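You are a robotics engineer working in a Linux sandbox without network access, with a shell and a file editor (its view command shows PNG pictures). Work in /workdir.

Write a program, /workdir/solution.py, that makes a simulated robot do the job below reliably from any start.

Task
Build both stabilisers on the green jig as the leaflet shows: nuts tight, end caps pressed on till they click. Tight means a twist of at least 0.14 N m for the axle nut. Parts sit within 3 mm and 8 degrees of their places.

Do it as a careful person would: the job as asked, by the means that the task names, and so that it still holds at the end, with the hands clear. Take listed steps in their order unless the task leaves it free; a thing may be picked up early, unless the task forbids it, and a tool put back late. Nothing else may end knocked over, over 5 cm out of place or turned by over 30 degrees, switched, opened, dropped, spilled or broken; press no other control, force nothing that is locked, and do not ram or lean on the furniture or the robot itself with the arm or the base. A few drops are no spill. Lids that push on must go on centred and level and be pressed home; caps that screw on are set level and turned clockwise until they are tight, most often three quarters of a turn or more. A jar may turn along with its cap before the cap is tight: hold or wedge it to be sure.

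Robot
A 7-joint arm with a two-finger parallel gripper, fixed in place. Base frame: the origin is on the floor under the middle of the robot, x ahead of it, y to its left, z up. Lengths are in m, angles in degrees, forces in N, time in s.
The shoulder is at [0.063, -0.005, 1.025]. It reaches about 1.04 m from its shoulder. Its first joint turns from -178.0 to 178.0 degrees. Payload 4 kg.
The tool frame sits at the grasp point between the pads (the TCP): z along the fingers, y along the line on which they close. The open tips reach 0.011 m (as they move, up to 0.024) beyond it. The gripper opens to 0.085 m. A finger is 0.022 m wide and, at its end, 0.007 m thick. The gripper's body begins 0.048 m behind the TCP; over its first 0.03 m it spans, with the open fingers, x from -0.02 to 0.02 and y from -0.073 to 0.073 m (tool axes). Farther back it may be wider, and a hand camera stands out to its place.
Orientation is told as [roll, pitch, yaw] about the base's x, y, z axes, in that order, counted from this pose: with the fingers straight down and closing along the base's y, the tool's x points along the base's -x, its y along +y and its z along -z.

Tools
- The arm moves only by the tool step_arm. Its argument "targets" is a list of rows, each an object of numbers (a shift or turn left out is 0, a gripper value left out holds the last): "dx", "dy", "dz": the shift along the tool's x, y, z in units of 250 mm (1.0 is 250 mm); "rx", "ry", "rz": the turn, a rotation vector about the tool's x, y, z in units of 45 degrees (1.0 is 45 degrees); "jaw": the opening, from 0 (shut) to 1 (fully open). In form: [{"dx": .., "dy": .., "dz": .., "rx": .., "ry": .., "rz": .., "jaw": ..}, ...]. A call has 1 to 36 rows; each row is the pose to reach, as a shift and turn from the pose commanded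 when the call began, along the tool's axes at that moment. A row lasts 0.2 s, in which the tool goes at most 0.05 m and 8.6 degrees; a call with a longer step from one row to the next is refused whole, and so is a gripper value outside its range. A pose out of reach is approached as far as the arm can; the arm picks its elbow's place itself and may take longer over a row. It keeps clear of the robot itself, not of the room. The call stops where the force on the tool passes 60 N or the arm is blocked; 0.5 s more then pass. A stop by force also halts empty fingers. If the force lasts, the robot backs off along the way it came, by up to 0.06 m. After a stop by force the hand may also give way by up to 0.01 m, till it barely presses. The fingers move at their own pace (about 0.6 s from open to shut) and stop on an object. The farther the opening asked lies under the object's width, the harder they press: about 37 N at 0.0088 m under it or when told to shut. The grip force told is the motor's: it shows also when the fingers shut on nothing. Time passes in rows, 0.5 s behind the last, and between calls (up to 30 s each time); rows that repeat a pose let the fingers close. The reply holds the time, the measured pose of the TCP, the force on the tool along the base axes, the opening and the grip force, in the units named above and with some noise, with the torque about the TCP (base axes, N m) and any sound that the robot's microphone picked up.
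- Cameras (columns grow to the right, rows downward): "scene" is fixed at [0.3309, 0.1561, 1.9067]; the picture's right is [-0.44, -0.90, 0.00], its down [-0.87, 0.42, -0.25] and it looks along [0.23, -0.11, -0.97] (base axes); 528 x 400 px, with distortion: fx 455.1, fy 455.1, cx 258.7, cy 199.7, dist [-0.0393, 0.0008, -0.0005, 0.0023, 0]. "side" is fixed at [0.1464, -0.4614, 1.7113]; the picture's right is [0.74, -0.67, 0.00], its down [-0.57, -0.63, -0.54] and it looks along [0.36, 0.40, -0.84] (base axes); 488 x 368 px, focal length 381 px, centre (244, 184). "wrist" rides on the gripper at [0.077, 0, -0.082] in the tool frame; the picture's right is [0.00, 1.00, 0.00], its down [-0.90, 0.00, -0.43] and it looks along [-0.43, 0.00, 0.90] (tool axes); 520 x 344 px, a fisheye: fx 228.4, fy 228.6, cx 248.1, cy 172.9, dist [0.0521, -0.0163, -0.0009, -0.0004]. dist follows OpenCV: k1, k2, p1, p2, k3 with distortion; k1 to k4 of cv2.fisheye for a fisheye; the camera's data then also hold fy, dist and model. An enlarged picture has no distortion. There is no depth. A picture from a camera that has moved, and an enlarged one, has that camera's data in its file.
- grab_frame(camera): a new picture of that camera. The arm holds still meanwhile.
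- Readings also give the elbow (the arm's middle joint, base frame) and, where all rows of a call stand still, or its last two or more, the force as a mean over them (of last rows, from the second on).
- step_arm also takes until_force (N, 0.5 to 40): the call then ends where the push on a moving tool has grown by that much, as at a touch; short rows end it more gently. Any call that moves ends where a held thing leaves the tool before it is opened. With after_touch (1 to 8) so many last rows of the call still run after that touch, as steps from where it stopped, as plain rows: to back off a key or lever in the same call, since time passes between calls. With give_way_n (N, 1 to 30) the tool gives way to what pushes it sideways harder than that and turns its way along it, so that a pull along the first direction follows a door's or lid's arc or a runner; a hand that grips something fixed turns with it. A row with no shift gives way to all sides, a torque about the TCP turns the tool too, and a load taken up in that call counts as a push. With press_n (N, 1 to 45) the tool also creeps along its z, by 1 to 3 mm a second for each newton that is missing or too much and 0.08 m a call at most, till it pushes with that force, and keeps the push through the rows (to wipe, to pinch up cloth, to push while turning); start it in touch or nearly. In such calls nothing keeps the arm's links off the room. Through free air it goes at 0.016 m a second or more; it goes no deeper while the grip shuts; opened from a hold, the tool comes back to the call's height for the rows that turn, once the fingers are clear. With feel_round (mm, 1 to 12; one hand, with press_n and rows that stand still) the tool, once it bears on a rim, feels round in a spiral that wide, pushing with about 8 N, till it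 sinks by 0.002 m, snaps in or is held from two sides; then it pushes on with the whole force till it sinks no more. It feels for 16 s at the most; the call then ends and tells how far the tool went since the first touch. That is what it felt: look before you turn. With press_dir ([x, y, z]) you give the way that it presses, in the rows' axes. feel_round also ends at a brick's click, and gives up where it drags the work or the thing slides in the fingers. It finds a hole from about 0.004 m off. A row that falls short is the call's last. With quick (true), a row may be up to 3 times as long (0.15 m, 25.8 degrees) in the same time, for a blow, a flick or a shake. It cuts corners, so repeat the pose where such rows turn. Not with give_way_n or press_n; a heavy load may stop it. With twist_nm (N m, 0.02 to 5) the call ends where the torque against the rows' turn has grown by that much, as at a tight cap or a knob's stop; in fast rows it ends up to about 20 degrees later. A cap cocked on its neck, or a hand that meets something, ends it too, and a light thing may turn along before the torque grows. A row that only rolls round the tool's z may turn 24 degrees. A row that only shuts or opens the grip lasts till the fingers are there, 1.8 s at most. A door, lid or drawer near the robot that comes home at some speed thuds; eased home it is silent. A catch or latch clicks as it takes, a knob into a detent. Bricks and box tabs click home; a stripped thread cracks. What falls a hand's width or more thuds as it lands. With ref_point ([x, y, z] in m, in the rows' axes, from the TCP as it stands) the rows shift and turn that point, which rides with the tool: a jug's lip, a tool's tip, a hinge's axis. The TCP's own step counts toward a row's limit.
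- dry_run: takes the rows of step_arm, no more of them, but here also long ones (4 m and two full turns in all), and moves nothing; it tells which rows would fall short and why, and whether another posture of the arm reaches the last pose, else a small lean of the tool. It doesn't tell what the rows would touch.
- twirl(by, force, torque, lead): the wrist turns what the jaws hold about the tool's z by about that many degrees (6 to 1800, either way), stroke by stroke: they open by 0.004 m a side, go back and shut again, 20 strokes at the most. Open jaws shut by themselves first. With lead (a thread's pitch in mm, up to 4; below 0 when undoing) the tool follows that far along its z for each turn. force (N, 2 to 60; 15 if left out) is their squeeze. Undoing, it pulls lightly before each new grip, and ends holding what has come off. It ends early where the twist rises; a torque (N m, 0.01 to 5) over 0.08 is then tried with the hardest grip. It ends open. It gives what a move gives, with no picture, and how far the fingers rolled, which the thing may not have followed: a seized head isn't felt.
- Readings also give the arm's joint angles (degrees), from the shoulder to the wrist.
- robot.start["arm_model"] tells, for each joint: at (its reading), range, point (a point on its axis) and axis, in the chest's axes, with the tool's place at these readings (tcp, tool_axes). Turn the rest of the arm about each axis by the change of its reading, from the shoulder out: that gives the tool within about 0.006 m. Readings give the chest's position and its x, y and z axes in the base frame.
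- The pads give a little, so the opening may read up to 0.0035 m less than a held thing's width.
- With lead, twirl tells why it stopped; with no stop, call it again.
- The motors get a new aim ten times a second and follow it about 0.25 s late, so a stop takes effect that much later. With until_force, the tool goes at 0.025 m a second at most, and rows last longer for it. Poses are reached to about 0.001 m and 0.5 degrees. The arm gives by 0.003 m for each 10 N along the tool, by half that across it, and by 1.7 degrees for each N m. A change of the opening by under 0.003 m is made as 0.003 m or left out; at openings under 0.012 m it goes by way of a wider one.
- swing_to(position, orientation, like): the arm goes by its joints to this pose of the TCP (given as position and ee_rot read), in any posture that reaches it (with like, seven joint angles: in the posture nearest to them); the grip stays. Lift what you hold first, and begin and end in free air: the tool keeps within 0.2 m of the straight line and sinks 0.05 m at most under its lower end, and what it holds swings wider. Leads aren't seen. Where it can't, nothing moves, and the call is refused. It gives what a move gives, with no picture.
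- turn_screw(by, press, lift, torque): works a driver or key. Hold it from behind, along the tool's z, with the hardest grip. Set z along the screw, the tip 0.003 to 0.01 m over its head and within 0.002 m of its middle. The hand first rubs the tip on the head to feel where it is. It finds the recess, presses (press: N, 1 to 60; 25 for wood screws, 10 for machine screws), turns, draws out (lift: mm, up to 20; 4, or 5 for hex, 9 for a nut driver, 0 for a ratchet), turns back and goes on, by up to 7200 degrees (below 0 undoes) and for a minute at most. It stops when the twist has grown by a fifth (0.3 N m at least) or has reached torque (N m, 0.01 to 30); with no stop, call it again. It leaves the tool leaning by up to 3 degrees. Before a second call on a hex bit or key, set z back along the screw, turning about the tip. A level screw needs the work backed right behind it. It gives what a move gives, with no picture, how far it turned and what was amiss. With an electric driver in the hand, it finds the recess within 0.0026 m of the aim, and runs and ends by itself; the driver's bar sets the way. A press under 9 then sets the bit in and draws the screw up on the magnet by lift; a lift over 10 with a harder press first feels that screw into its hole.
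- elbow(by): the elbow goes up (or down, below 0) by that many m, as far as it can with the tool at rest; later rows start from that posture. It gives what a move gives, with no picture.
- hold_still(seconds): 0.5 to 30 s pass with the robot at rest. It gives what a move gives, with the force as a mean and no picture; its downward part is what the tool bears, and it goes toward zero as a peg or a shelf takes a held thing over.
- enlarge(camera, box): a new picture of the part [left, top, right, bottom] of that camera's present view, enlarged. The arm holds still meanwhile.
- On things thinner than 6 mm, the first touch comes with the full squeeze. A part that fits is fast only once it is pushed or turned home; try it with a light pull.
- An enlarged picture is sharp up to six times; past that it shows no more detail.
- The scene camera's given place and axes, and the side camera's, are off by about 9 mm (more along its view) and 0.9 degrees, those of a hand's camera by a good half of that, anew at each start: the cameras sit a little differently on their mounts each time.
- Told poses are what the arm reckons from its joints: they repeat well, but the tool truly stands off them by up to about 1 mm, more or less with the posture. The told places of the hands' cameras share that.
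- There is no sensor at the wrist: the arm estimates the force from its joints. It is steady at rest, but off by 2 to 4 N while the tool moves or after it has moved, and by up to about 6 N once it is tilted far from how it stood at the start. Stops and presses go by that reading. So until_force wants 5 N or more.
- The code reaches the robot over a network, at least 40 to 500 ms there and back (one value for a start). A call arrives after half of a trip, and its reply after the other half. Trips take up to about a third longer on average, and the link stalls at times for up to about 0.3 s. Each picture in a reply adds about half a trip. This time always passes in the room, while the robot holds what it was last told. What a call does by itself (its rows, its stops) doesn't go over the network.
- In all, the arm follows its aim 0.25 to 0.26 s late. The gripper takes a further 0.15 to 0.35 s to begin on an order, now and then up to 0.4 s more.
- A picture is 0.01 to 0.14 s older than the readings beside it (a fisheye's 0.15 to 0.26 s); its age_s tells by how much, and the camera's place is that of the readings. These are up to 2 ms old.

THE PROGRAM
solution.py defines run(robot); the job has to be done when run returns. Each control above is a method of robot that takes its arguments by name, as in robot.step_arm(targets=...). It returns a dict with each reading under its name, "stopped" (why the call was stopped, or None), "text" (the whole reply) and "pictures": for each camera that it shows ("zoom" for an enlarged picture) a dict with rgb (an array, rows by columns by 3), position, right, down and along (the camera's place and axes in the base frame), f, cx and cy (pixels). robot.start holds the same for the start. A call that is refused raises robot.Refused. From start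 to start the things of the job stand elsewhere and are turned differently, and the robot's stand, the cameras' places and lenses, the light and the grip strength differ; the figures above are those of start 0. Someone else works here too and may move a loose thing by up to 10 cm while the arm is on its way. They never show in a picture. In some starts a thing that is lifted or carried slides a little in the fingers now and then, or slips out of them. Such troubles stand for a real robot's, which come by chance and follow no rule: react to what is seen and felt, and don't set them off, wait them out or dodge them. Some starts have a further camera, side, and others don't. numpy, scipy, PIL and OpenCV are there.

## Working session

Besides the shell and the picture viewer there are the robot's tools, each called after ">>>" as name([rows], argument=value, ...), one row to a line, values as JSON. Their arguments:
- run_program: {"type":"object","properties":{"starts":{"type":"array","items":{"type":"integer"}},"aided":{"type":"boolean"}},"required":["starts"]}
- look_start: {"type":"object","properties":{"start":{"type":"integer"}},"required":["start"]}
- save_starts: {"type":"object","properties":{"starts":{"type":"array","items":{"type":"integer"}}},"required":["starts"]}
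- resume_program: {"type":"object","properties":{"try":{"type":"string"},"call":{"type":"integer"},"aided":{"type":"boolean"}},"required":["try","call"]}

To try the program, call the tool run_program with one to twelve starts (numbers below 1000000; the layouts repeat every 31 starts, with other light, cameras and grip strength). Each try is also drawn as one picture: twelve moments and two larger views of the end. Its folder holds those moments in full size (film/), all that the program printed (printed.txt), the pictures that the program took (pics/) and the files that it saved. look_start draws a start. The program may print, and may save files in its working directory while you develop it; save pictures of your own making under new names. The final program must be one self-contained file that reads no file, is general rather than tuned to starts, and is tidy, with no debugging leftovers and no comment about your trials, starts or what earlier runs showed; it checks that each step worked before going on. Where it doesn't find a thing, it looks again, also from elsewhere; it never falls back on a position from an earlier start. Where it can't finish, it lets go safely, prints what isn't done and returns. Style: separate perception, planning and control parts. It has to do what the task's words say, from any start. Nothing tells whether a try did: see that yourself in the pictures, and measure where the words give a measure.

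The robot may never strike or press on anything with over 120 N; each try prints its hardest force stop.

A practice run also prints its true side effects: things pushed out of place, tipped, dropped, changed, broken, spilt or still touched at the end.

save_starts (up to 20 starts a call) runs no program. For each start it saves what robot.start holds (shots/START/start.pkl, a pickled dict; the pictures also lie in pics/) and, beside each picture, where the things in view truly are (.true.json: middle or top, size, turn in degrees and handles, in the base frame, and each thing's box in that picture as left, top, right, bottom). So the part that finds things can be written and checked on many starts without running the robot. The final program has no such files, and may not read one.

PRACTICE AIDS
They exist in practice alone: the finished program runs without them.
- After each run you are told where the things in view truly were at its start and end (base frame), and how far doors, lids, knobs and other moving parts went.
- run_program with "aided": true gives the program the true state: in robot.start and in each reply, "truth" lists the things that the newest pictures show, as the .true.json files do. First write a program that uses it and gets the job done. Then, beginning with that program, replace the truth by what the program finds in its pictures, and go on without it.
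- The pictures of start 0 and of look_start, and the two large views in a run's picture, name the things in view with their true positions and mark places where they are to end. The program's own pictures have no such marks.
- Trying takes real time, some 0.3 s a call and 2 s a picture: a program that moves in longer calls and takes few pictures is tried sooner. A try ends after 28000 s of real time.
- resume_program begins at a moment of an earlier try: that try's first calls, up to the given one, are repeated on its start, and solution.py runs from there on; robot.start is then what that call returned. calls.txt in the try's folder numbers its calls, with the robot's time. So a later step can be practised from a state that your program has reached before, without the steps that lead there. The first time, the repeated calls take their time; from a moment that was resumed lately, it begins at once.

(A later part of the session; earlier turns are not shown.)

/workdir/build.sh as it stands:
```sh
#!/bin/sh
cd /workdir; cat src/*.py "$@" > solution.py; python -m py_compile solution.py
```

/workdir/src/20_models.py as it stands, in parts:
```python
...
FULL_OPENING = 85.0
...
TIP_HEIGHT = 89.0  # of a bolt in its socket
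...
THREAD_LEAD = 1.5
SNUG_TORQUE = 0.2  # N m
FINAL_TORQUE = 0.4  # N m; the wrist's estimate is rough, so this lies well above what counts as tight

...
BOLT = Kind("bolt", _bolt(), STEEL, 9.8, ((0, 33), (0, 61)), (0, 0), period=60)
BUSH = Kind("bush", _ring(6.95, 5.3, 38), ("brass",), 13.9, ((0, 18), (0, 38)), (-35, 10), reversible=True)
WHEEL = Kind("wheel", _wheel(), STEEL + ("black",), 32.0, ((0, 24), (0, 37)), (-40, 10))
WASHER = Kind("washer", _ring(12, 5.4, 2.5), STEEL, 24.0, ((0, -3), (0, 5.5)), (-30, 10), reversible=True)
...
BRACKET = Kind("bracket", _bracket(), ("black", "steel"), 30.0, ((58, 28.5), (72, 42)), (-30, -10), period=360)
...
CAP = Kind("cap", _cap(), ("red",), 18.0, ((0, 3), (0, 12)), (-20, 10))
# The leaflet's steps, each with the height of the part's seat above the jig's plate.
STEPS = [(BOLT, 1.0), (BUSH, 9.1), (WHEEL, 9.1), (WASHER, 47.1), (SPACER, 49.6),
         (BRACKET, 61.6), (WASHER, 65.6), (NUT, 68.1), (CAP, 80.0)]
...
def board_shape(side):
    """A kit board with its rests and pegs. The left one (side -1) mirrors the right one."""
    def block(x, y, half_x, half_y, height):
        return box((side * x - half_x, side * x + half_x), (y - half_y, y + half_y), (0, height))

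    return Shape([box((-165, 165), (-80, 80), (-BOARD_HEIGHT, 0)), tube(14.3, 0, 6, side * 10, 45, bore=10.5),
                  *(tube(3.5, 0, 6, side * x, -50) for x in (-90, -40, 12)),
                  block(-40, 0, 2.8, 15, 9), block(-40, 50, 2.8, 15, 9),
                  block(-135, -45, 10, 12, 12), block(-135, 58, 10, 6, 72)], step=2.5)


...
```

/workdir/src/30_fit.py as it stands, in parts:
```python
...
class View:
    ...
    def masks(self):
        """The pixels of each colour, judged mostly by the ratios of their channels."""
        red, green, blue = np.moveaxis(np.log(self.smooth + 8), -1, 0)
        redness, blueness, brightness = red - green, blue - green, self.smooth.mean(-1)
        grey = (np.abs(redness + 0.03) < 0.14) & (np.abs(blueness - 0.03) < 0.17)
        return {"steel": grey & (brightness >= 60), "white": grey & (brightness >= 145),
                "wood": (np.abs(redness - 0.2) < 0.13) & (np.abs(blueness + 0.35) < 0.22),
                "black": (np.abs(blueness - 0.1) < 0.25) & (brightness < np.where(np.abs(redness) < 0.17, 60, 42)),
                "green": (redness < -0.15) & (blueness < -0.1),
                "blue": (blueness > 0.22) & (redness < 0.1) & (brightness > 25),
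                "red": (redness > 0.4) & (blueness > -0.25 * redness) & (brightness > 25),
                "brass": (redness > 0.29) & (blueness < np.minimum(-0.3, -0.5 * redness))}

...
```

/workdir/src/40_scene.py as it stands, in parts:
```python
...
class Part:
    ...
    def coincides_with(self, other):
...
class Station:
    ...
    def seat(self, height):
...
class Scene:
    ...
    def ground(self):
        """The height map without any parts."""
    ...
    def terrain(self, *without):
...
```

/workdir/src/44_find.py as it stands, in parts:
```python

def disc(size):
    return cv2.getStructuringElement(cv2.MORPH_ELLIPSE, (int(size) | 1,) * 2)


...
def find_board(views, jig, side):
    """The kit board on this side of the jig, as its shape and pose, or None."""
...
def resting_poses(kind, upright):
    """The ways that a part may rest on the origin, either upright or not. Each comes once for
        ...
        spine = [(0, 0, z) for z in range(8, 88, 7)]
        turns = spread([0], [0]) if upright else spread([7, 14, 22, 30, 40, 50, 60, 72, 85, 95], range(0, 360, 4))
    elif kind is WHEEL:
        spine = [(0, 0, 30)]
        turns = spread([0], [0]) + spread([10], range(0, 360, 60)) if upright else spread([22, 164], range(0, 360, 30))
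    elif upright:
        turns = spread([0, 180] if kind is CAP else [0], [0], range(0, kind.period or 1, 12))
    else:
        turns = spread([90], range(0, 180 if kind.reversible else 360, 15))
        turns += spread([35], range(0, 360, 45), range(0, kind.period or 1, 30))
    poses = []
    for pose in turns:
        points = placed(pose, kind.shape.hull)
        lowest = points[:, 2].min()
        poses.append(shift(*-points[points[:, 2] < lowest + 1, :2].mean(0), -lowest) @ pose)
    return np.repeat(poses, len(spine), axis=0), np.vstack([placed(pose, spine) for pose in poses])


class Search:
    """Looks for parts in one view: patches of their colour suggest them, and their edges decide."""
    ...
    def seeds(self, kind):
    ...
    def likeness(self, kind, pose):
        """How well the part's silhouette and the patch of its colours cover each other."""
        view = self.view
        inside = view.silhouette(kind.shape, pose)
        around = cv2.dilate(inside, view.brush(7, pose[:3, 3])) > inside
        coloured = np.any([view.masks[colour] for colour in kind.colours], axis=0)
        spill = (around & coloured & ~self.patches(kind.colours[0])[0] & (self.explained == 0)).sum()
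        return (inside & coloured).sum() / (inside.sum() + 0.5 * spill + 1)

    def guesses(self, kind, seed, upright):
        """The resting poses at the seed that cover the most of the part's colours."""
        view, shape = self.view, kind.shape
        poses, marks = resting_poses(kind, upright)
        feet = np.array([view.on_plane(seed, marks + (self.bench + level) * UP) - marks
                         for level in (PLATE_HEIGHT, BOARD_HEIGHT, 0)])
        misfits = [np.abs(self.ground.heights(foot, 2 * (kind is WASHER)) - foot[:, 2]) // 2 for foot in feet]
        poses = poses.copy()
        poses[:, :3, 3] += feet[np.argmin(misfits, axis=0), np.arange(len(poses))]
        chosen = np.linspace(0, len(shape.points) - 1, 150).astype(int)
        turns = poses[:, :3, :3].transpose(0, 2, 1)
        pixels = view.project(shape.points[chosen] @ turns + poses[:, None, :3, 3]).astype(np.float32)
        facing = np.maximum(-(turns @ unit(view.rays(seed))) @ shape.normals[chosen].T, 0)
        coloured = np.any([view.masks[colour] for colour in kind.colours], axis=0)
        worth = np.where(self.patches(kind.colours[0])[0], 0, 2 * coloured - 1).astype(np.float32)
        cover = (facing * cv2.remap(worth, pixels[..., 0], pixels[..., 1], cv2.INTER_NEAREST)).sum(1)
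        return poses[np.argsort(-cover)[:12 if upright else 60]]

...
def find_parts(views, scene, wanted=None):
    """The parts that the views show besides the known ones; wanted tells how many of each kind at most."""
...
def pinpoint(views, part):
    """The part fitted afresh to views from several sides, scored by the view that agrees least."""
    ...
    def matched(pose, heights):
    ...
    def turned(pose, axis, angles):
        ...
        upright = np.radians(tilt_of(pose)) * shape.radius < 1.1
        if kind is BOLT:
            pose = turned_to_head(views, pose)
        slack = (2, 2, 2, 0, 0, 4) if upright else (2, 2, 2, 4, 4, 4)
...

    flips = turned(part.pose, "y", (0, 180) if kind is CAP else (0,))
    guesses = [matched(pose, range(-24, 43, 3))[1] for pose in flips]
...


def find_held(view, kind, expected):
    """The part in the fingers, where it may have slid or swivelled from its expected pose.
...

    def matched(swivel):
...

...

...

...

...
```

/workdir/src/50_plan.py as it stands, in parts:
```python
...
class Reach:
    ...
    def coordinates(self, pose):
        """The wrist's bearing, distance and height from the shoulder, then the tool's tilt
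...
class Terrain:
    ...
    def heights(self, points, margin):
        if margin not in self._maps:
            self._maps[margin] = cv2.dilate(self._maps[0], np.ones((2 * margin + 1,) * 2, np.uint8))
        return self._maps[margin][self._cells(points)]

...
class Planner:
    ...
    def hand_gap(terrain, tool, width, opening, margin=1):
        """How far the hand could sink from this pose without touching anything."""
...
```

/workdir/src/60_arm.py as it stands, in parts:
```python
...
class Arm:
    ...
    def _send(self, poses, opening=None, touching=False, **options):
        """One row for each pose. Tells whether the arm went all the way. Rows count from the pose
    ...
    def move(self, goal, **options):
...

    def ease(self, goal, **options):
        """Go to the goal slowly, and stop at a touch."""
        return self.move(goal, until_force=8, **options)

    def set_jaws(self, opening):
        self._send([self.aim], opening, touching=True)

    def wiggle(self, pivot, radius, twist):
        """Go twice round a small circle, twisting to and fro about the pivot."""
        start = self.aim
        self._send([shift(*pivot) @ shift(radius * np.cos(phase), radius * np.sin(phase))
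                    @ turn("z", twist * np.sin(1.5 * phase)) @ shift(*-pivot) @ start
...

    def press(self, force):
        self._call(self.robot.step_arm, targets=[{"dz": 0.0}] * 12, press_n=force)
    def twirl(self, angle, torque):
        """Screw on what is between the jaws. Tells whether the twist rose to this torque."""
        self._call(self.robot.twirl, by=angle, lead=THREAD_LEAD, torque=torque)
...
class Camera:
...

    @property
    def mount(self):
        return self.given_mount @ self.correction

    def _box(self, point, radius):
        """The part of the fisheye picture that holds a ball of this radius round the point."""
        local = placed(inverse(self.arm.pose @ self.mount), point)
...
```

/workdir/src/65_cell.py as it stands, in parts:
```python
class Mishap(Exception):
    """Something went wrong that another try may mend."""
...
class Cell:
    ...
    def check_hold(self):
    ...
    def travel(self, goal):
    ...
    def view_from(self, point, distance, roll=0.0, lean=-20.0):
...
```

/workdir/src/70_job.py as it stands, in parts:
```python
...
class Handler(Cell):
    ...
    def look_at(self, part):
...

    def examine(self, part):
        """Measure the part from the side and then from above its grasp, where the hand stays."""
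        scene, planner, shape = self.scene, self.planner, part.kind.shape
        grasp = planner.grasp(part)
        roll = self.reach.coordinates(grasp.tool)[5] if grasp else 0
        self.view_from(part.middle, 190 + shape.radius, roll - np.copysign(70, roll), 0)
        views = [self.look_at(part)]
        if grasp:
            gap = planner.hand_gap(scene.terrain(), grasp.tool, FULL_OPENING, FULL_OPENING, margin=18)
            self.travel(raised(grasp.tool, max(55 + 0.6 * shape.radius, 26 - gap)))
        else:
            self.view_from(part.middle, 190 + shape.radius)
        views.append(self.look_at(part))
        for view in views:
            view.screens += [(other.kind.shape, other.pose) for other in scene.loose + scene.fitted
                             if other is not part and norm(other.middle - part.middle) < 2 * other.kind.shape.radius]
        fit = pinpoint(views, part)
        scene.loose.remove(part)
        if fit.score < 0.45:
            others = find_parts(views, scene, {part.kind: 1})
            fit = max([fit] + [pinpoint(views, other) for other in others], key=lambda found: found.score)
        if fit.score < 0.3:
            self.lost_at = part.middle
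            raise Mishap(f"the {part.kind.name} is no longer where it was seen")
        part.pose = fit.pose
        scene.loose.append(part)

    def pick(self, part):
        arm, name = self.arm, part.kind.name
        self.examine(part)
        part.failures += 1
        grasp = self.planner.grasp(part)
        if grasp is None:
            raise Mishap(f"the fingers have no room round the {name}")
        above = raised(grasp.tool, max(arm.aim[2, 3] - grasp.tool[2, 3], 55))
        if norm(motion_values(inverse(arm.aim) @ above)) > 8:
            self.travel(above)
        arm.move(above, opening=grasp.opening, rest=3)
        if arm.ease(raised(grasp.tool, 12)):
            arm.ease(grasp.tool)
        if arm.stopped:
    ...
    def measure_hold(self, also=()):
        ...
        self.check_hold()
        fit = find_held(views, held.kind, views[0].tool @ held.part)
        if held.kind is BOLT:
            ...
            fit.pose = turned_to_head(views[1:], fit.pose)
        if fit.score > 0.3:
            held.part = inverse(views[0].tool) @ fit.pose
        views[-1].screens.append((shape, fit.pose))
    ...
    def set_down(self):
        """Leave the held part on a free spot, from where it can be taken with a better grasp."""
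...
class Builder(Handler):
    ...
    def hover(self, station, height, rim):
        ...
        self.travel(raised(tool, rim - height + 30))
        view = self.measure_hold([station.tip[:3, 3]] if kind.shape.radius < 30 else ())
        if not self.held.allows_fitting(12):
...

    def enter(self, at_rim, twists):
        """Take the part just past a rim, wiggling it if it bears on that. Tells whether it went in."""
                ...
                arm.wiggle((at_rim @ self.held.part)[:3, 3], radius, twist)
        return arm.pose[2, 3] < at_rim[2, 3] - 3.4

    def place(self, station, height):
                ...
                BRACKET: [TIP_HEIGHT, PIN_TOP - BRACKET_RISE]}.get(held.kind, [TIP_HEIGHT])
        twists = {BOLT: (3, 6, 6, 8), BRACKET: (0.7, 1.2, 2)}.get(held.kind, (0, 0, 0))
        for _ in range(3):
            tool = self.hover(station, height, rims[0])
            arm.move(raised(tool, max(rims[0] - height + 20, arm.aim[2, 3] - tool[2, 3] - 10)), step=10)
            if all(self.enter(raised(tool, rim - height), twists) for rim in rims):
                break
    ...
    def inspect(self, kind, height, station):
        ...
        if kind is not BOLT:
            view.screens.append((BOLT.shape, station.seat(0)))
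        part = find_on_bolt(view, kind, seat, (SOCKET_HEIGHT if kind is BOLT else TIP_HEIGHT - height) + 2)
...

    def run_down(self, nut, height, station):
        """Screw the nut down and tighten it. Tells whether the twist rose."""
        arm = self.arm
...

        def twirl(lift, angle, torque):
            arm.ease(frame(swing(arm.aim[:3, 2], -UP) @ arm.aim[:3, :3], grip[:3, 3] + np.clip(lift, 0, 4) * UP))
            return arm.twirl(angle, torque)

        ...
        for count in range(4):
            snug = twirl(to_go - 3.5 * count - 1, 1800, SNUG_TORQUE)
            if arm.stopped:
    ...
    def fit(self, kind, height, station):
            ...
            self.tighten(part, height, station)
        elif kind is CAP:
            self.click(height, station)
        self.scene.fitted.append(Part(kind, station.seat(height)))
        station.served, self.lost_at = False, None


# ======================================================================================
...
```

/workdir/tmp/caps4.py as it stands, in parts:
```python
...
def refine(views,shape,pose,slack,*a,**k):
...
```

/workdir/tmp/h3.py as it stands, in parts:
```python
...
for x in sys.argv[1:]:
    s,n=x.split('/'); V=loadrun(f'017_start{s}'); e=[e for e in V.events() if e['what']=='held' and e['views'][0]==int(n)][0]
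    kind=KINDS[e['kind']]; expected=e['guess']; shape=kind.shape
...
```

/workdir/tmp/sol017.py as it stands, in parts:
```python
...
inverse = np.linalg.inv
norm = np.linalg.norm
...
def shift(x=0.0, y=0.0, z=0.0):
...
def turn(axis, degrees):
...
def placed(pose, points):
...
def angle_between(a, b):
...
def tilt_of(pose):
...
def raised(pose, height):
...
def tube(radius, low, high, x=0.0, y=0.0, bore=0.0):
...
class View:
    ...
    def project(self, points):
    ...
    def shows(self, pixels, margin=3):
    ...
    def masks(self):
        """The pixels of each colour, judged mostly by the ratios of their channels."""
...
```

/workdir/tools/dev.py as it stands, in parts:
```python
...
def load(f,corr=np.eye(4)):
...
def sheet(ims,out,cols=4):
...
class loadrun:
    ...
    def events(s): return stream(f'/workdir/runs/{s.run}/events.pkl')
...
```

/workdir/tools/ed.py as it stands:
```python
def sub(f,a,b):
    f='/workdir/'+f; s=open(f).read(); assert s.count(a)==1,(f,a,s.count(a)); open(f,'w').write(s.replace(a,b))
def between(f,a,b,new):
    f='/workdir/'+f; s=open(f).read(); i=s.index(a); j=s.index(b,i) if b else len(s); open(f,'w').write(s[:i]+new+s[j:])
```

View /workdir/tmp/a.png

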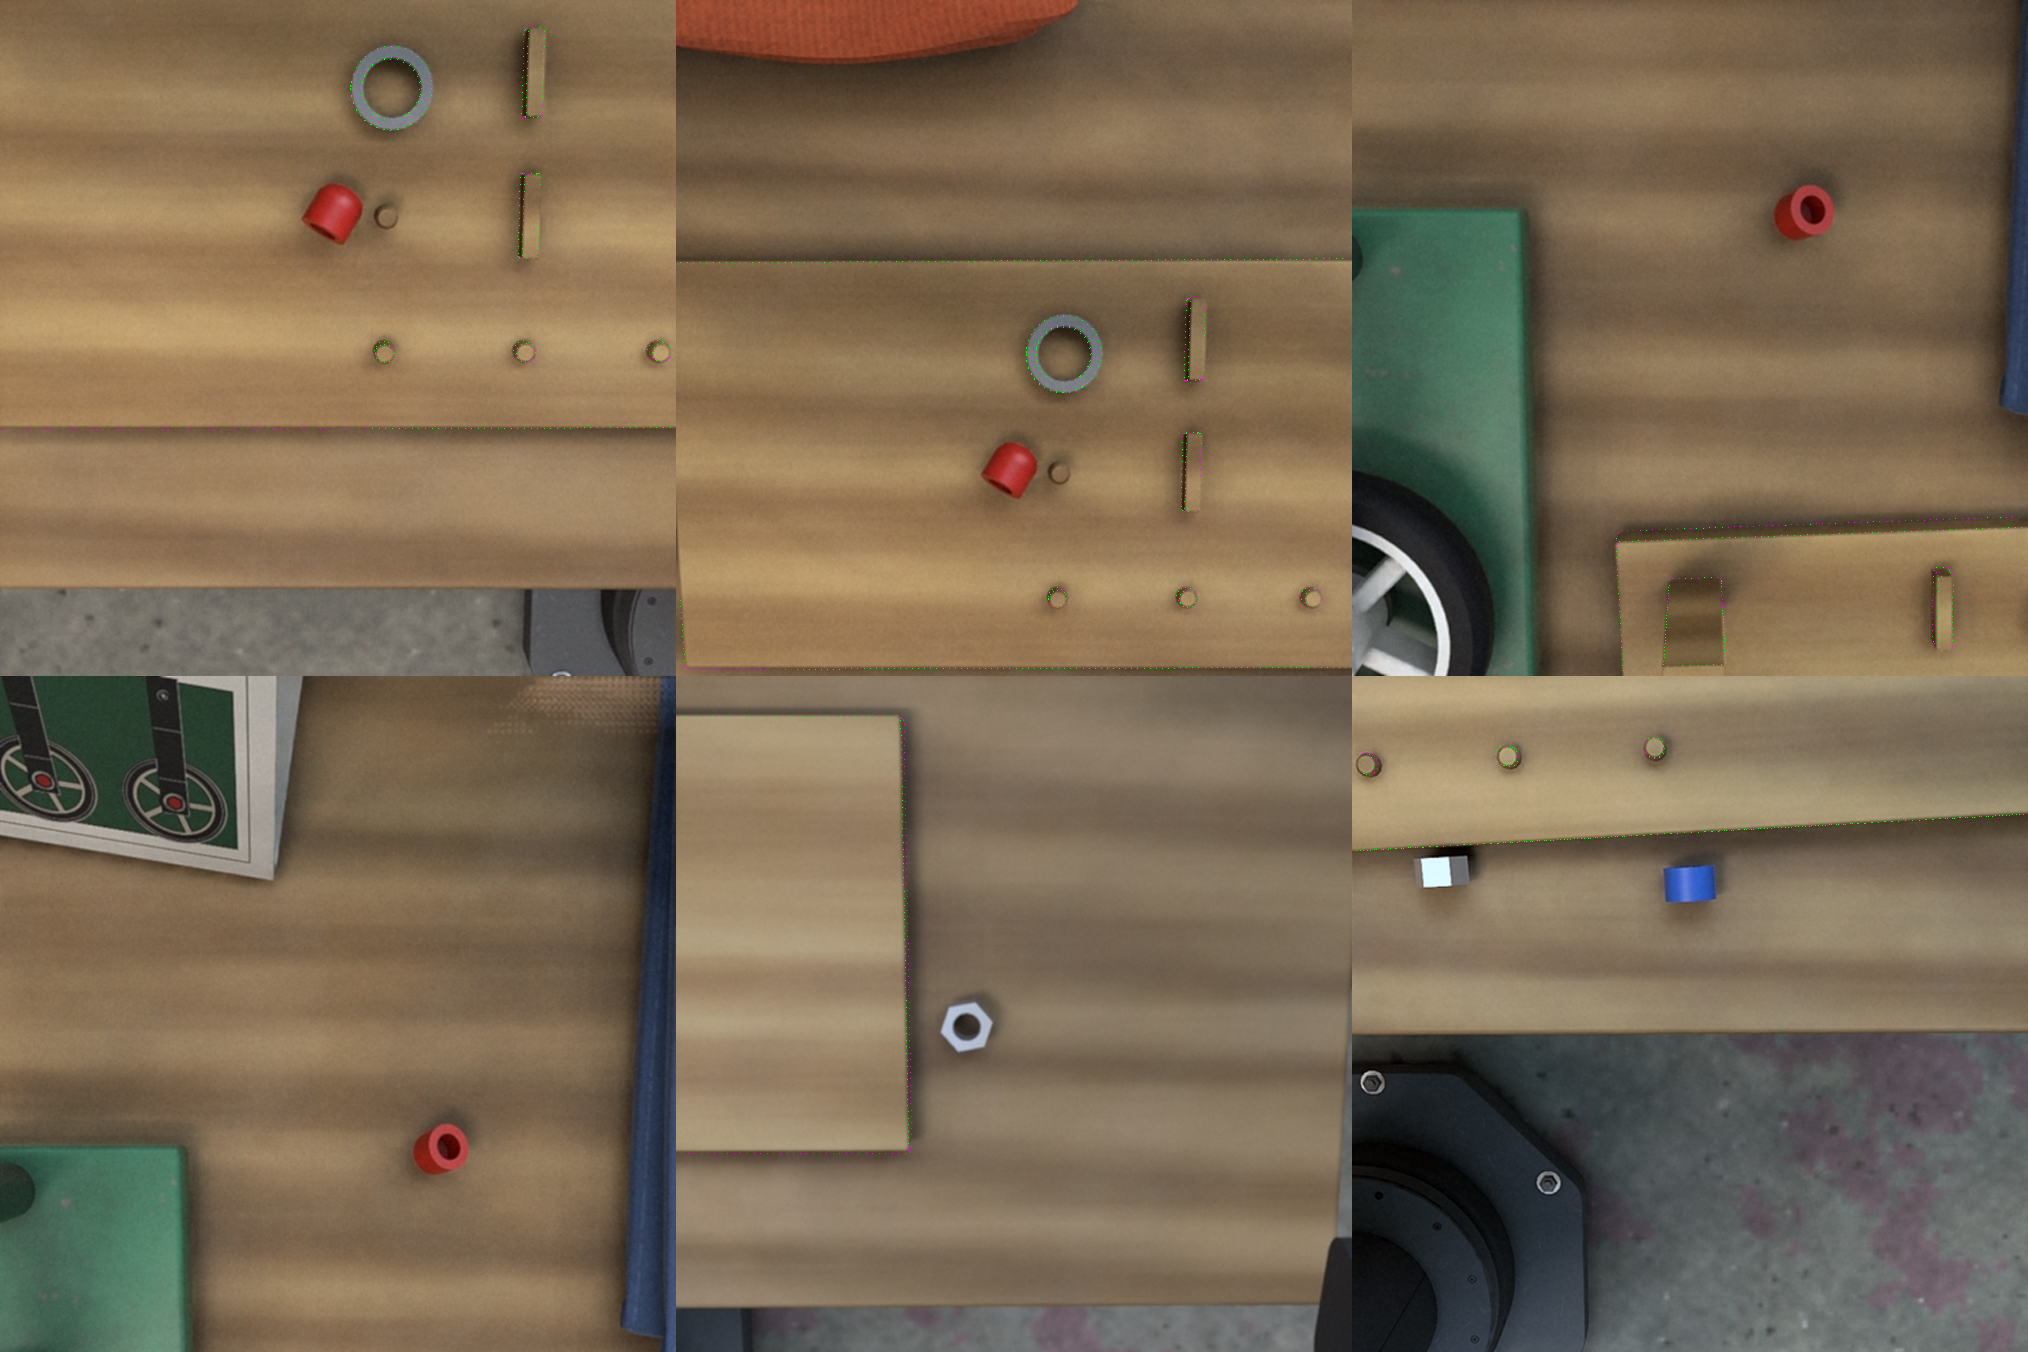

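```bash
cd /workdir && python - <<'E'
exec(open('/workdir/tools/ed.py').read())
m,f,p,a,c,j='src/20_models.py','src/44_find.py','src/50_plan.py','src/60_arm.py','src/65_cell.py','src/70_job.py'
sub(m,"""                  *(tube(3.5, 0, 6, side * x, -50) for x in (-90, -40, 12)),
""","""                  tube(4, 0, 14, side * 12), *(tube(3.5, 0, 6, side * x, -50) for x in (-90, -40, 12)),
""")
sub(m,"SNUG_TORQUE = 0.2  # N m\n","SNUG_TORQUES = (0.2, 0.18, 0.16)  # N m; the lesser ones are for a grip that slips on the nut\n")
sub(m,"STEPS = [(BOLT, 1.0)","STEPS = [(BOLT, TIP_HEIGHT - BOLT.height)")
sub(p,"""        if margin not in self._maps:
            self._maps[margin] = cv2.dilate(self._maps[0], np.ones((2 * margin + 1,) * 2, np.uint8))
""","""        \"\"\"The greatest height within margin of each point; the least, if margin is negative.\"\"\"
        if margin not in self._maps:
            spread = cv2.dilate if margin > 0 else cv2.erode
            self._maps[margin] = spread(self._maps[0], np.ones((2 * abs(margin) + 1,) * 2, np.uint8))
""")
sub(f,"2 * (kind is WASHER))","2 if kind is WASHER else -5)")
sub(f,"""    else:
        turns = spread([90], range(0, 180 if kind.reversible else 360, 15))
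        turns += spread([35], range(0, 360, 45), range(0, kind.period or 1, 30))
""","""    elif kind is CAP:
        turns = spread([90, 104], range(0, 360, 15)) + spread([30, 150], range(0, 360, 30))
    else:
        spins = range(0, kind.period or 1, 30)
        turns = spread([90], range(0, 180, 15)) + spread([25, 55], range(0, 360, 30), spins)
""")
between(f,"    flips = turned(part.pose","def find_held",'''    def best(guesses):
        return max(map(fitted, guesses), key=score_of)

    def leading(matches):
        return [pose for _, pose in sorted(matches, key=first)[-6:]]

    flips = turned(part.pose, "y", (0, 180) if kind is CAP else (0,))
    guesses = [matched(pose, range(-24, 43, 3))[1] for pose in flips]
    if tilt_of(part.pose) > 3:
        angles = np.arange(-7, 8) * min(150 / shape.radius, 6)
        headed = leading(matched(pose, [0]) for pose in turned(guesses[0], "z", angles))[-1]
        guesses += leading(matched(pose, range(-12, 13, 3)) for pose in turned(headed, "y", angles))
    fit = best(guesses)
    if fit.score < SURE and kind.is_small:
        rests = [shift(*(part.middle - middle)) @ pose
                 for upright in (True, False) for pose, middle in zip(*resting_poses(kind, upright))]
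        fit = best([fit.pose] + leading(matched(pose, range(-6, 7, 3)) for pose in rests))
    return fit


''')
sub(f,"\n\ndef disc(size):","\n\nSURE, DOUBTFUL = 0.6, 0.36  # scores of a fit above which it is trusted and below which it is not used\nscore_of = operator.attrgetter(\"score\")\n\n\ndef disc(size):")
sub(m,"""    @property
    def steadiness""","""    @property
    def is_small(self):
        return self.shape.radius < 30

    @property
    def steadiness""")
sub(p,"kind.shape.radius < 30","kind.is_small")
sub(j,"if kind.shape.radius < 30 else","if kind.is_small else")
# arm
between(a,"    def ease(self","    def set_jaws",'''    def ease(self, goal, **options):
        """Go to the goal slowly, and stop at a touch. The joints' friction can pass for one, so a
        stop well short of the goal counts only if it comes again."""
        for _ in range(2):
            if self.move(goal, until_force=8, **options):
                return True
            if not self.stopped or norm((goal - self.pose)[:3, 3]) < 4 or norm(self.force) > 7:
                break
        return False

''')
between(a,"    def wiggle(self","    def press",'''    def wiggle(self, pivot, radii, twist):
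        """Go twice round, spiralling from one radius to the other and twisting to and fro about the pivot."""
        start = self.aim
        self._send([shift(*pivot) @ shift(radius * np.cos(phase), radius * np.sin(phase))
                    @ turn("z", twist * np.sin(1.5 * phase)) @ shift(*-pivot) @ start
                    for phase, radius in np.linspace((0, radii[0]), (4 * np.pi, radii[1]), 24)] + [start] * 2,
                   touching=True)

''')
# job
between(j,"    def examine(self","        above = raised(grasp.tool, max(arm",'''    def examine(self, part):
        """Measure the part from the side and then from above its grasp, where the hand stays.
        Tells whether it lies about as was thought."""
        scene, planner, shape = self.scene, self.planner, part.kind.shape
        grasp = planner.grasp(part)
        roll = self.reach.coordinates(grasp.tool)[5] if grasp else 0
        self.view_from(part.middle, 190 + shape.radius, roll - np.copysign(70, roll), 0)
        views = [self.look_at(part)]
        if grasp:
            gap = planner.hand_gap(scene.terrain(), grasp.tool, FULL_OPENING, FULL_OPENING, margin=18)
            self.travel(raised(grasp.tool, max(55 + 0.6 * shape.radius, 26 - gap)))
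        else:
            self.view_from(part.middle, 190 + shape.radius)
        views.append(self.look_at(part))
        scene.loose.remove(part)
        for view in views:
            view.screens += [(other.kind.shape, other.pose) for other in scene.loose + scene.fitted
                             if norm(other.middle - part.middle) < 2 * other.kind.shape.radius]
        fit = pinpoint(views, part)
        if fit.score < SURE:
            others = find_parts(views, scene, {part.kind: 1})
            fit = max([fit] + [pinpoint(views, other) for other in others], key=score_of)
        if fit.score < DOUBTFUL:
            self.lost_at = part.middle
            raise Mishap(f"the {part.kind.name} is no longer where it was seen")
        alike = norm(fit.middle - part.middle) < 15 and angle_between(fit.pose[:3, 2], part.pose[:3, 2]) < 25
        part.pose = fit.pose
        scene.loose = [other for other in scene.loose if not part.coincides_with(other)] + [part]
        return alike

    def make_room(self, part):
        """Move the part's nearest loose neighbour out of the way, if there is one that can be taken."""
        neighbours = [other for other in self.scene.loose if other is not part and self.planner.grasp(other)
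                      and norm(other.middle - part.middle) < other.kind.shape.radius + 45]
        if neighbours:
            self.pick(min(neighbours, key=lambda other: norm(other.middle - part.middle)))
            self.set_down()

    def pick(self, part):
        arm, name = self.arm, part.kind.name
        for _ in range(3):
            if self.examine(part):
                break
        part.failures += 1
        grasp = self.planner.grasp(part)
        if grasp is None:
            self.make_room(part)
            self.lost_at = part.middle
            raise Mishap(f"the fingers have no room round the {name}")
''')
sub(j,"""if other is not part and self.planner.grasp(other)
                      and norm(other.middle - part.middle) < other.kind.shape.radius + 45]""","""if other is not part
                      and norm(other.middle - part.middle) < other.kind.shape.radius + 45 and self.planner.grasp(other)]""")
sub(j,"find_held(views, held.kind","find_held(views[0], held.kind")
sub(j,"        if fit.score > 0.3:\n            held.part","        if fit.score > DOUBTFUL:\n            held.part")
between(j,"    def enter(self","        return arm.pose[2, 3] < at_rim",'''    def enter(self, at_rim):
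        """Take the part just past a rim, wiggling it if it bears on that. Tells whether it went in."""
        arm, kind = self.arm, self.held.kind
        for height in (9, 2):
            if arm.aim[2, 3] > at_rim[2, 3] + height and not arm.ease(raised(at_rim, height)):
                self.check_hold()
                if arm.pose[2, 3] > at_rim[2, 3] + 4:
                    return False
        arm.move(raised(at_rim, -4.5), step=1.1, rest=1, touching=True)
        radii = {BOLT: (0.5, 0.8, 1.4, 2.0, 0.5), WHEEL: (0.8, 1.7, 2.4, 3.0, 3.5)}.get(kind, (0.4, 1.1, 1.8, 2.5))
        twists = {BOLT: (3, 6, 6, 8), BRACKET: (0.7, 1.2, 2)}.get(kind, itertools.repeat(0))
        for inner, outer, twist in zip(radii, radii[1:], twists):
            self.check_hold()
            if arm.pose[2, 3] > at_rim[2, 3] - 3.4:
                arm.wiggle((at_rim @ self.held.part)[:3, 3], (inner, outer), twist)
''')
sub(j,"        twists = {BOLT: (3, 6, 6, 8), BRACKET: (0.7, 1.2, 2)}.get(held.kind, (0, 0, 0))\n","")
sub(j,"rim - height), twists)","rim - height))")
sub(j,"station.seat(0)","station.seat(TIP_HEIGHT - BOLT.height)")
sub(j,"def run_down(self, nut, height, station):","def run_down(self, nut, height, station, torque):")
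sub(j,"Tells whether the twist rose.\"\"\"","Tells whether the twist rose to this torque.\"\"\"")
sub(j,"def twirl(lift, angle, torque):","def twirl(lift, angle, limit):")
sub(j,"arm.twirl(angle, torque)","arm.twirl(angle, limit)")
sub(j,"1800, SNUG_TORQUE)","1800, torque)")
sub(j,"""        for _ in range(3):
            snug = self.run_down(nut, height, station)""","""        for torque in SNUG_TORQUES:
            snug = self.run_down(nut, height, station, torque)""")
E
grep -n "ease(" src/*.py
export OMP_NUM_THREADS=1; time (python tmp/pp.py 0 017 & python tmp/pp.py 1 017; wait); python - <<'E'
import pickle,numpy as np
o=sum((pickle.load(open(f'/workdir/tmp/pp{i}.pkl','rb')) for i in (0,1)),[])
for k in sorted({x[0] for x in o}):
    s=sorted([x for x in o if x[0]==k],key=lambda x:x[2]); print(k,len(s),'med',round(np.median([x[2] for x in s]),2),' '.join(x[1].replace('0.','.') for x in s[:24 if k=='cap' else 6]))
E
```

```text
src/60_arm.py:66:    def ease(self, goal, **options):
src/70_job.py:66:        if arm.ease(raised(grasp.tool, 12)):
src/70_job.py:67:            arm.ease(grasp.tool)
src/70_job.py:113:        if not self.arm.ease(raised(tool, -0.5), touching=True):
src/70_job.py:125:            self.arm.ease(raised(self.arm.aim, self.scene.bench - self.arm.aim[2, 3]))
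src/70_job.py:183:            if arm.aim[2, 3] > at_rim[2, 3] + height and not arm.ease(raised(at_rim, height)):
src/70_job.py:210:        if not arm.ease(raised(tool, np.clip(1 - gap, 0, rims[-1] - height - 4.5)), touching=True):
src/70_job.py:248:            arm.ease(frame(swing(arm.aim[:3, 2], -UP) @ arm.aim[:3, :3], grip[:3, 3] + np.clip(lift, 0, 4) * UP))
src/70_job.py:277:            arm.ease(raised(home, -1))
bolt 43 med 0.68 75/28:.45>.52t98 75/28:.45>.53t99 46/40:.39>.54t94 46/40:.39>.54t94 46/32:.50>.56t59 46/36:.51>.56t59
bracket 22 med 0.75 41/76:.61>.65 38/91:.64>.66 33/72:.70>.68 75/82:.69>.70 32/70:.67>.71 36/84:.73>.71
bush 23 med 0.83 37/33:.63>.65 36/47:.64>.66 46/62:.75>.76 41/33:.77>.79 41/37:.80>.80 33/38:.69>.81
cap 49 med 0.79 33/102:.04>.04t30 33/156:.05>.05 33/102:.27>.57t23 33/156:.51>.65t45 33/134:.60>.67t104 37/96:.66>.69 41/109:.54>.73 33/142:.69>.74t104 33/122:.28>.74t104 33/122:.14>.75t104 75/113:.56>.75 33/153:.68>.76t88 33/130:.30>.76t104 33/146:.56>.76t104 33/130:.12>.76t104 33/146:.19>.77t104 41/106:.59>.77t90 33/150:.20>.77t104 33/150:.73>.77t104 33/126:.15>.77t104 32/101:.53>.77 33/126:.59>.78t104 41/98:.53>.78 33/138:.10>.79t104
nut 27 med 0.87 38/103:.74>.75t90 75/94:.79>.79 32/82:.79>.79 31/81:.77>.80 32/86:.80>.80 41/88:.82>.82
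spacer 30 med 0.86 46/100:.73>.73t90 41/61:.37>.74t90 46/96:.28>.75t90 41/57:.26>.75t90 41/57:.25>.75t90 41/61:.37>.75t90
washer 48 med 0.84 36/92:.75>.77 32/74:.78>.78 32/78:.77>.78 32/50:.78>.78 41/53:.34>.79 41/53:.34>.79
wheel 26 med 0.76 75/49:.72>.73t10 41/41:.74>.74 75/58:.74>.74 33/42:.73>.74t8 75/45:.74>.74t11 45/40:.74>.75t10
real	3m39.110s
user	5m57.159s
sys	0m5.834s
```

```bash
cd /workdir && cat > tools/surv.py <<'E'
exec(open('/workdir/tools/dev.py').read())
# surv.py half NNN : redo the first survey of each run
for d in sorted(glob.glob(f'/workdir/runs/{sys.argv[2]}_*'))[int(sys.argv[1])::2]:
    r=os.path.basename(d); V=loadrun(r); S=[V[i] for i in range(len(V)) if V.D[i]['tag']=='photograph'][:14]
    sc=V.scene(S[0].n); t=time.time(); sc.boards=list(filter(None,(find_board(S,sc.jig,s) for s in(-1,1))))
    P=find_parts(S,sc); print(r[-3:],len(sc.boards),len(P),f'{time.time()-t:.0f}s',' '.join(f"{p.kind.name} {p.score:.2f}"+(f"/t{tilt_of(p.pose):.0f}" if tilt_of(p.pose)>3 else '')+f"@{','.join(str(int(x)) for x in placed(inverse(sc.jig),p.pose[:3,3]))}" for p in P if p.score<.66 or tilt_of(p.pose)>15),flush=True)
E
export OMP_NUM_THREADS=1; time (python tools/surv.py 0 017 & python tools/surv.py 1 017; wait); grep -h -m1 -o "found 14 views [0-9]*" runs/017_*/log.txt | awk '{printf "%s ",$4}'
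```

```text
t32 2 18 43s bolt 0.65@308,-252,-21 nut 0.59@-241,-174,-21 bush 0.52@346,-121,-9 bush 0.44@-365,-118,-9
t31 2 18 50s nut 0.65@-129,-198,-21 bolt 0.64@-234,-54,-10 bush 0.43@-342,-114,-9 bush 0.43@342,-118,-9
t36 2 18 44s nut 0.64@93,-185,-21 bush 0.37@-347,-121,-9 bush 0.35@344,-105,-9
t33 2 18 41s bolt 0.64@112,-181,-22 bush 0.63@-347,-121,-9
t37 2 18 50s nut 0.61@277,-241,-21 cap 0.55@-472,-215,-22 bush 0.44@351,-102,-9 bush 0.41@-347,-122,-10
t38 2 18 58s bolt 0.65@-528,-127,-21 bush 0.62@-339,-118,-9 nut 0.66/t87@-266,-33,-13
t41 2 18 48s cap 0.69/t180@-273,-236,-4 nut 0.66@238,-225,-21 bolt 0.64@337,-71,-9 nut 0.63@-365,-188,-9 bush 0.51@340,-116,-10 bush 0.45@-347,-120,-9 spacer 0.53/t91@319,-217,-12
t45 2 18 48s nut 0.61@85,-210,-21 cap 0.60@290,-260,-22 nut 0.59@-247,-244,-21 spacer 0.73/t89@-255,-46,-12 bush 0.39@347,-121,-10 bush 0.38@-365,-115,-10
t49 2 18 46s nut 0.63@117,-230,-22 bush 0.48@-347,-121,-10 bush 0.42@346,-120,-9
t46 2 18 104s bolt 0.65@250,-259,-21 bush 0.50@-338,-125,-9 bush 0.47@344,-115,-9 spacer 0.67/t91@359,-219,-12 nut 0.55/t90@268,-213,-13 bolt 0.39/t60@-403,-29,-15
t75 2 18 77s wheel 0.65/t10@439,-213,-12 nut 0.60@-284,-261,-21 bolt 0.47/t98@-345,-213,-8 bush 0.44@346,-120,-9 bush 0.40@-353,-118,-9
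t50 2 18 45s nut 0.64@370,-227,-22 bush 0.46@-346,-120,-10
18 18 18 18 18 18 18 18 18 18 18 18 
real	5m39.828s
user	10m48.427s
sys	0m4.617s
```

```bash
cd /workdir && cat > tmp/bush.py <<'E'
exec(open('/workdir/tools/dev.py').read())
ims=[]
for s in (36,45,37,33):
    V=loadrun(f'017_start{s}'); S=[V[i] for i in range(len(V)) if V.D[i]['tag']=='photograph'][:14]; sc=V.scene(S[-1].n+1); g=sc.ground()
    for p in sc.loose:
        if p.kind is BUSH:
            for v in S:
                c=v.project(p.middle)
                if v.shows(c,20):
                    se=Search(v,g,sc.bench); sh,po=refine([v],BUSH.shape,p.pose,(3,3,1,0,0,0)); near=[x for x in se.seeds(BUSH) if norm(x-c)<30]
                    im=cv2.getRectSubPix(np.clip(v.rgb[...,::-1],0,255).astype(np.uint8),(70,70),tuple(c)); mk=cv2.getRectSubPix(np.dstack([v.masks['black'],v.masks['brass'],v.masks['brass']]).astype(np.uint8)*255,(70,70),tuple(c))
                    im=cv2.resize(np.hstack([im,mk]),None,fx=1.8,fy=1.8); cv2.putText(im,f'{s} sh{sh:.2f} li{se.likeness(BUSH,po):.2f} seeds{len(near)}',(1,10),0,.38,(0,255,255),1); ims.append(im)
sheet(ims,'/workdir/tmp/a.png',6)
E
python tmp/bush.py
```

```text
(no output)
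```

View /workdir/tmp/a.png

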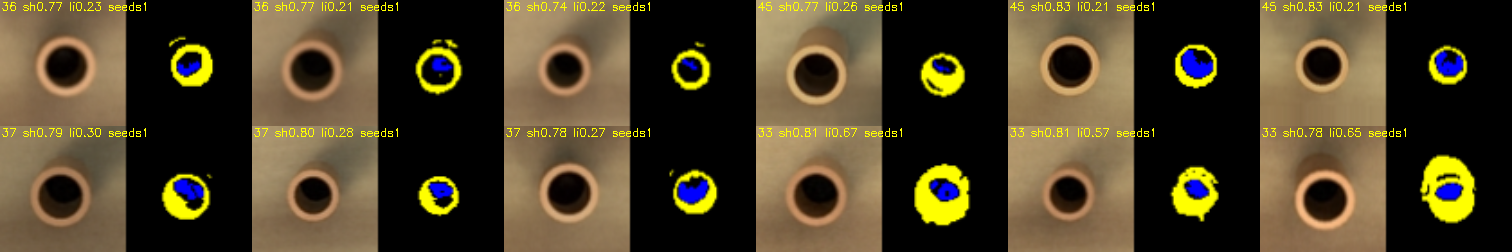

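```bash
cd /workdir && python - <<'E'
exec(open('/workdir/tools/ed.py').read())
sub('src/30_fit.py','''        return {"steel": grey''','''        brass = (redness > 0.29) & (blueness < np.minimum(-0.3, -0.5 * redness))
        bore = (brightness < 36) & (redness > 0.04) & (blueness < 0)
        return {"steel": grey''')
sub('src/30_fit.py','''"brass": (redness > 0.29) & (blueness < np.minimum(-0.3, -0.5 * redness))}''','''"brass": brass | bore}''')
E
export OMP_NUM_THREADS=1; time (python tools/surv.py 0 017 & python tools/surv.py 1 017; wait) | sed -E 's/ (nut|bolt|cap|spacer|wheel) [^ ]*//g'
```

```text
t32 2 18 42s bush 0.53@346,-121,-9 bush 0.43@-365,-118,-9
t31 2 18 47s bush 0.45@342,-118,-9 bush 0.44@-342,-114,-9
t36 2 18 41s bush 0.43@344,-105,-9 bush 0.37/t20@-338,-131,-7
t33 2 18 37s bush 0.64@351,-101,-9 bush 0.64@-347,-121,-9
t37 2 18 46s bush 0.46@351,-102,-9 bush 0.39@-347,-122,-10
t38 2 18 53s bush 0.64@340,-101,-10 bush 0.62@-339,-118,-9
t41 2 18 41s bush 0.50@340,-116,-10 bush 0.46@-347,-120,-9
t45 2 18 42s bush 0.41@347,-121,-10 bush 0.39/t16@-363,-125,-7
t49 2 18 54s bush 0.48@-347,-121,-10 bush 0.47@346,-120,-9
t46 2 18 120s bush 0.52@-338,-125,-9 bush 0.47@344,-115,-9
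t75 2 18 95s bush 0.44@346,-120,-9 bush 0.40@-353,-118,-9
t50 2 18 60s bush 0.46@-346,-120,-10
real	5m54.479s
user	11m1.533s
sys	0m5.985s
```

```bash
cd /workdir && python - <<'E'
exec(open('/workdir/tools/ed.py').read())
sub('src/44_find.py','''        return (inside & coloured).sum() / (inside.sum() + 0.5 * spill + 1)
''','''        share = (inside & coloured).sum() / (inside.sum() + 0.5 * spill + 1)
        return share ** 0.6 if kind is BUSH else share  # much of a bush mirrors the wood
''')
E
./build.sh exp/devhead.py && cp solution.py tmp/sol018.py && python -m pyflakes solution.py 2>&1 | head; python tmp/t.py 41 2>&1 | tail -5 | cut -c1-250
```

```text
python3.13: No module named pyflakes
41 474 28s wheel -5 | spacer -55(tool tilt 34 across 0 bite 3 tilt 0 at [-240.   80.  -16.] fall 4.7) -10 | bracket -10 | bracket -10 | cap -150(tool tilt 30 across 0 bite 5 tilt 91 at [ 220. -100.   -1.] fall 4.7) -80(tool tilt 10 across 0 bite 4 ti
```

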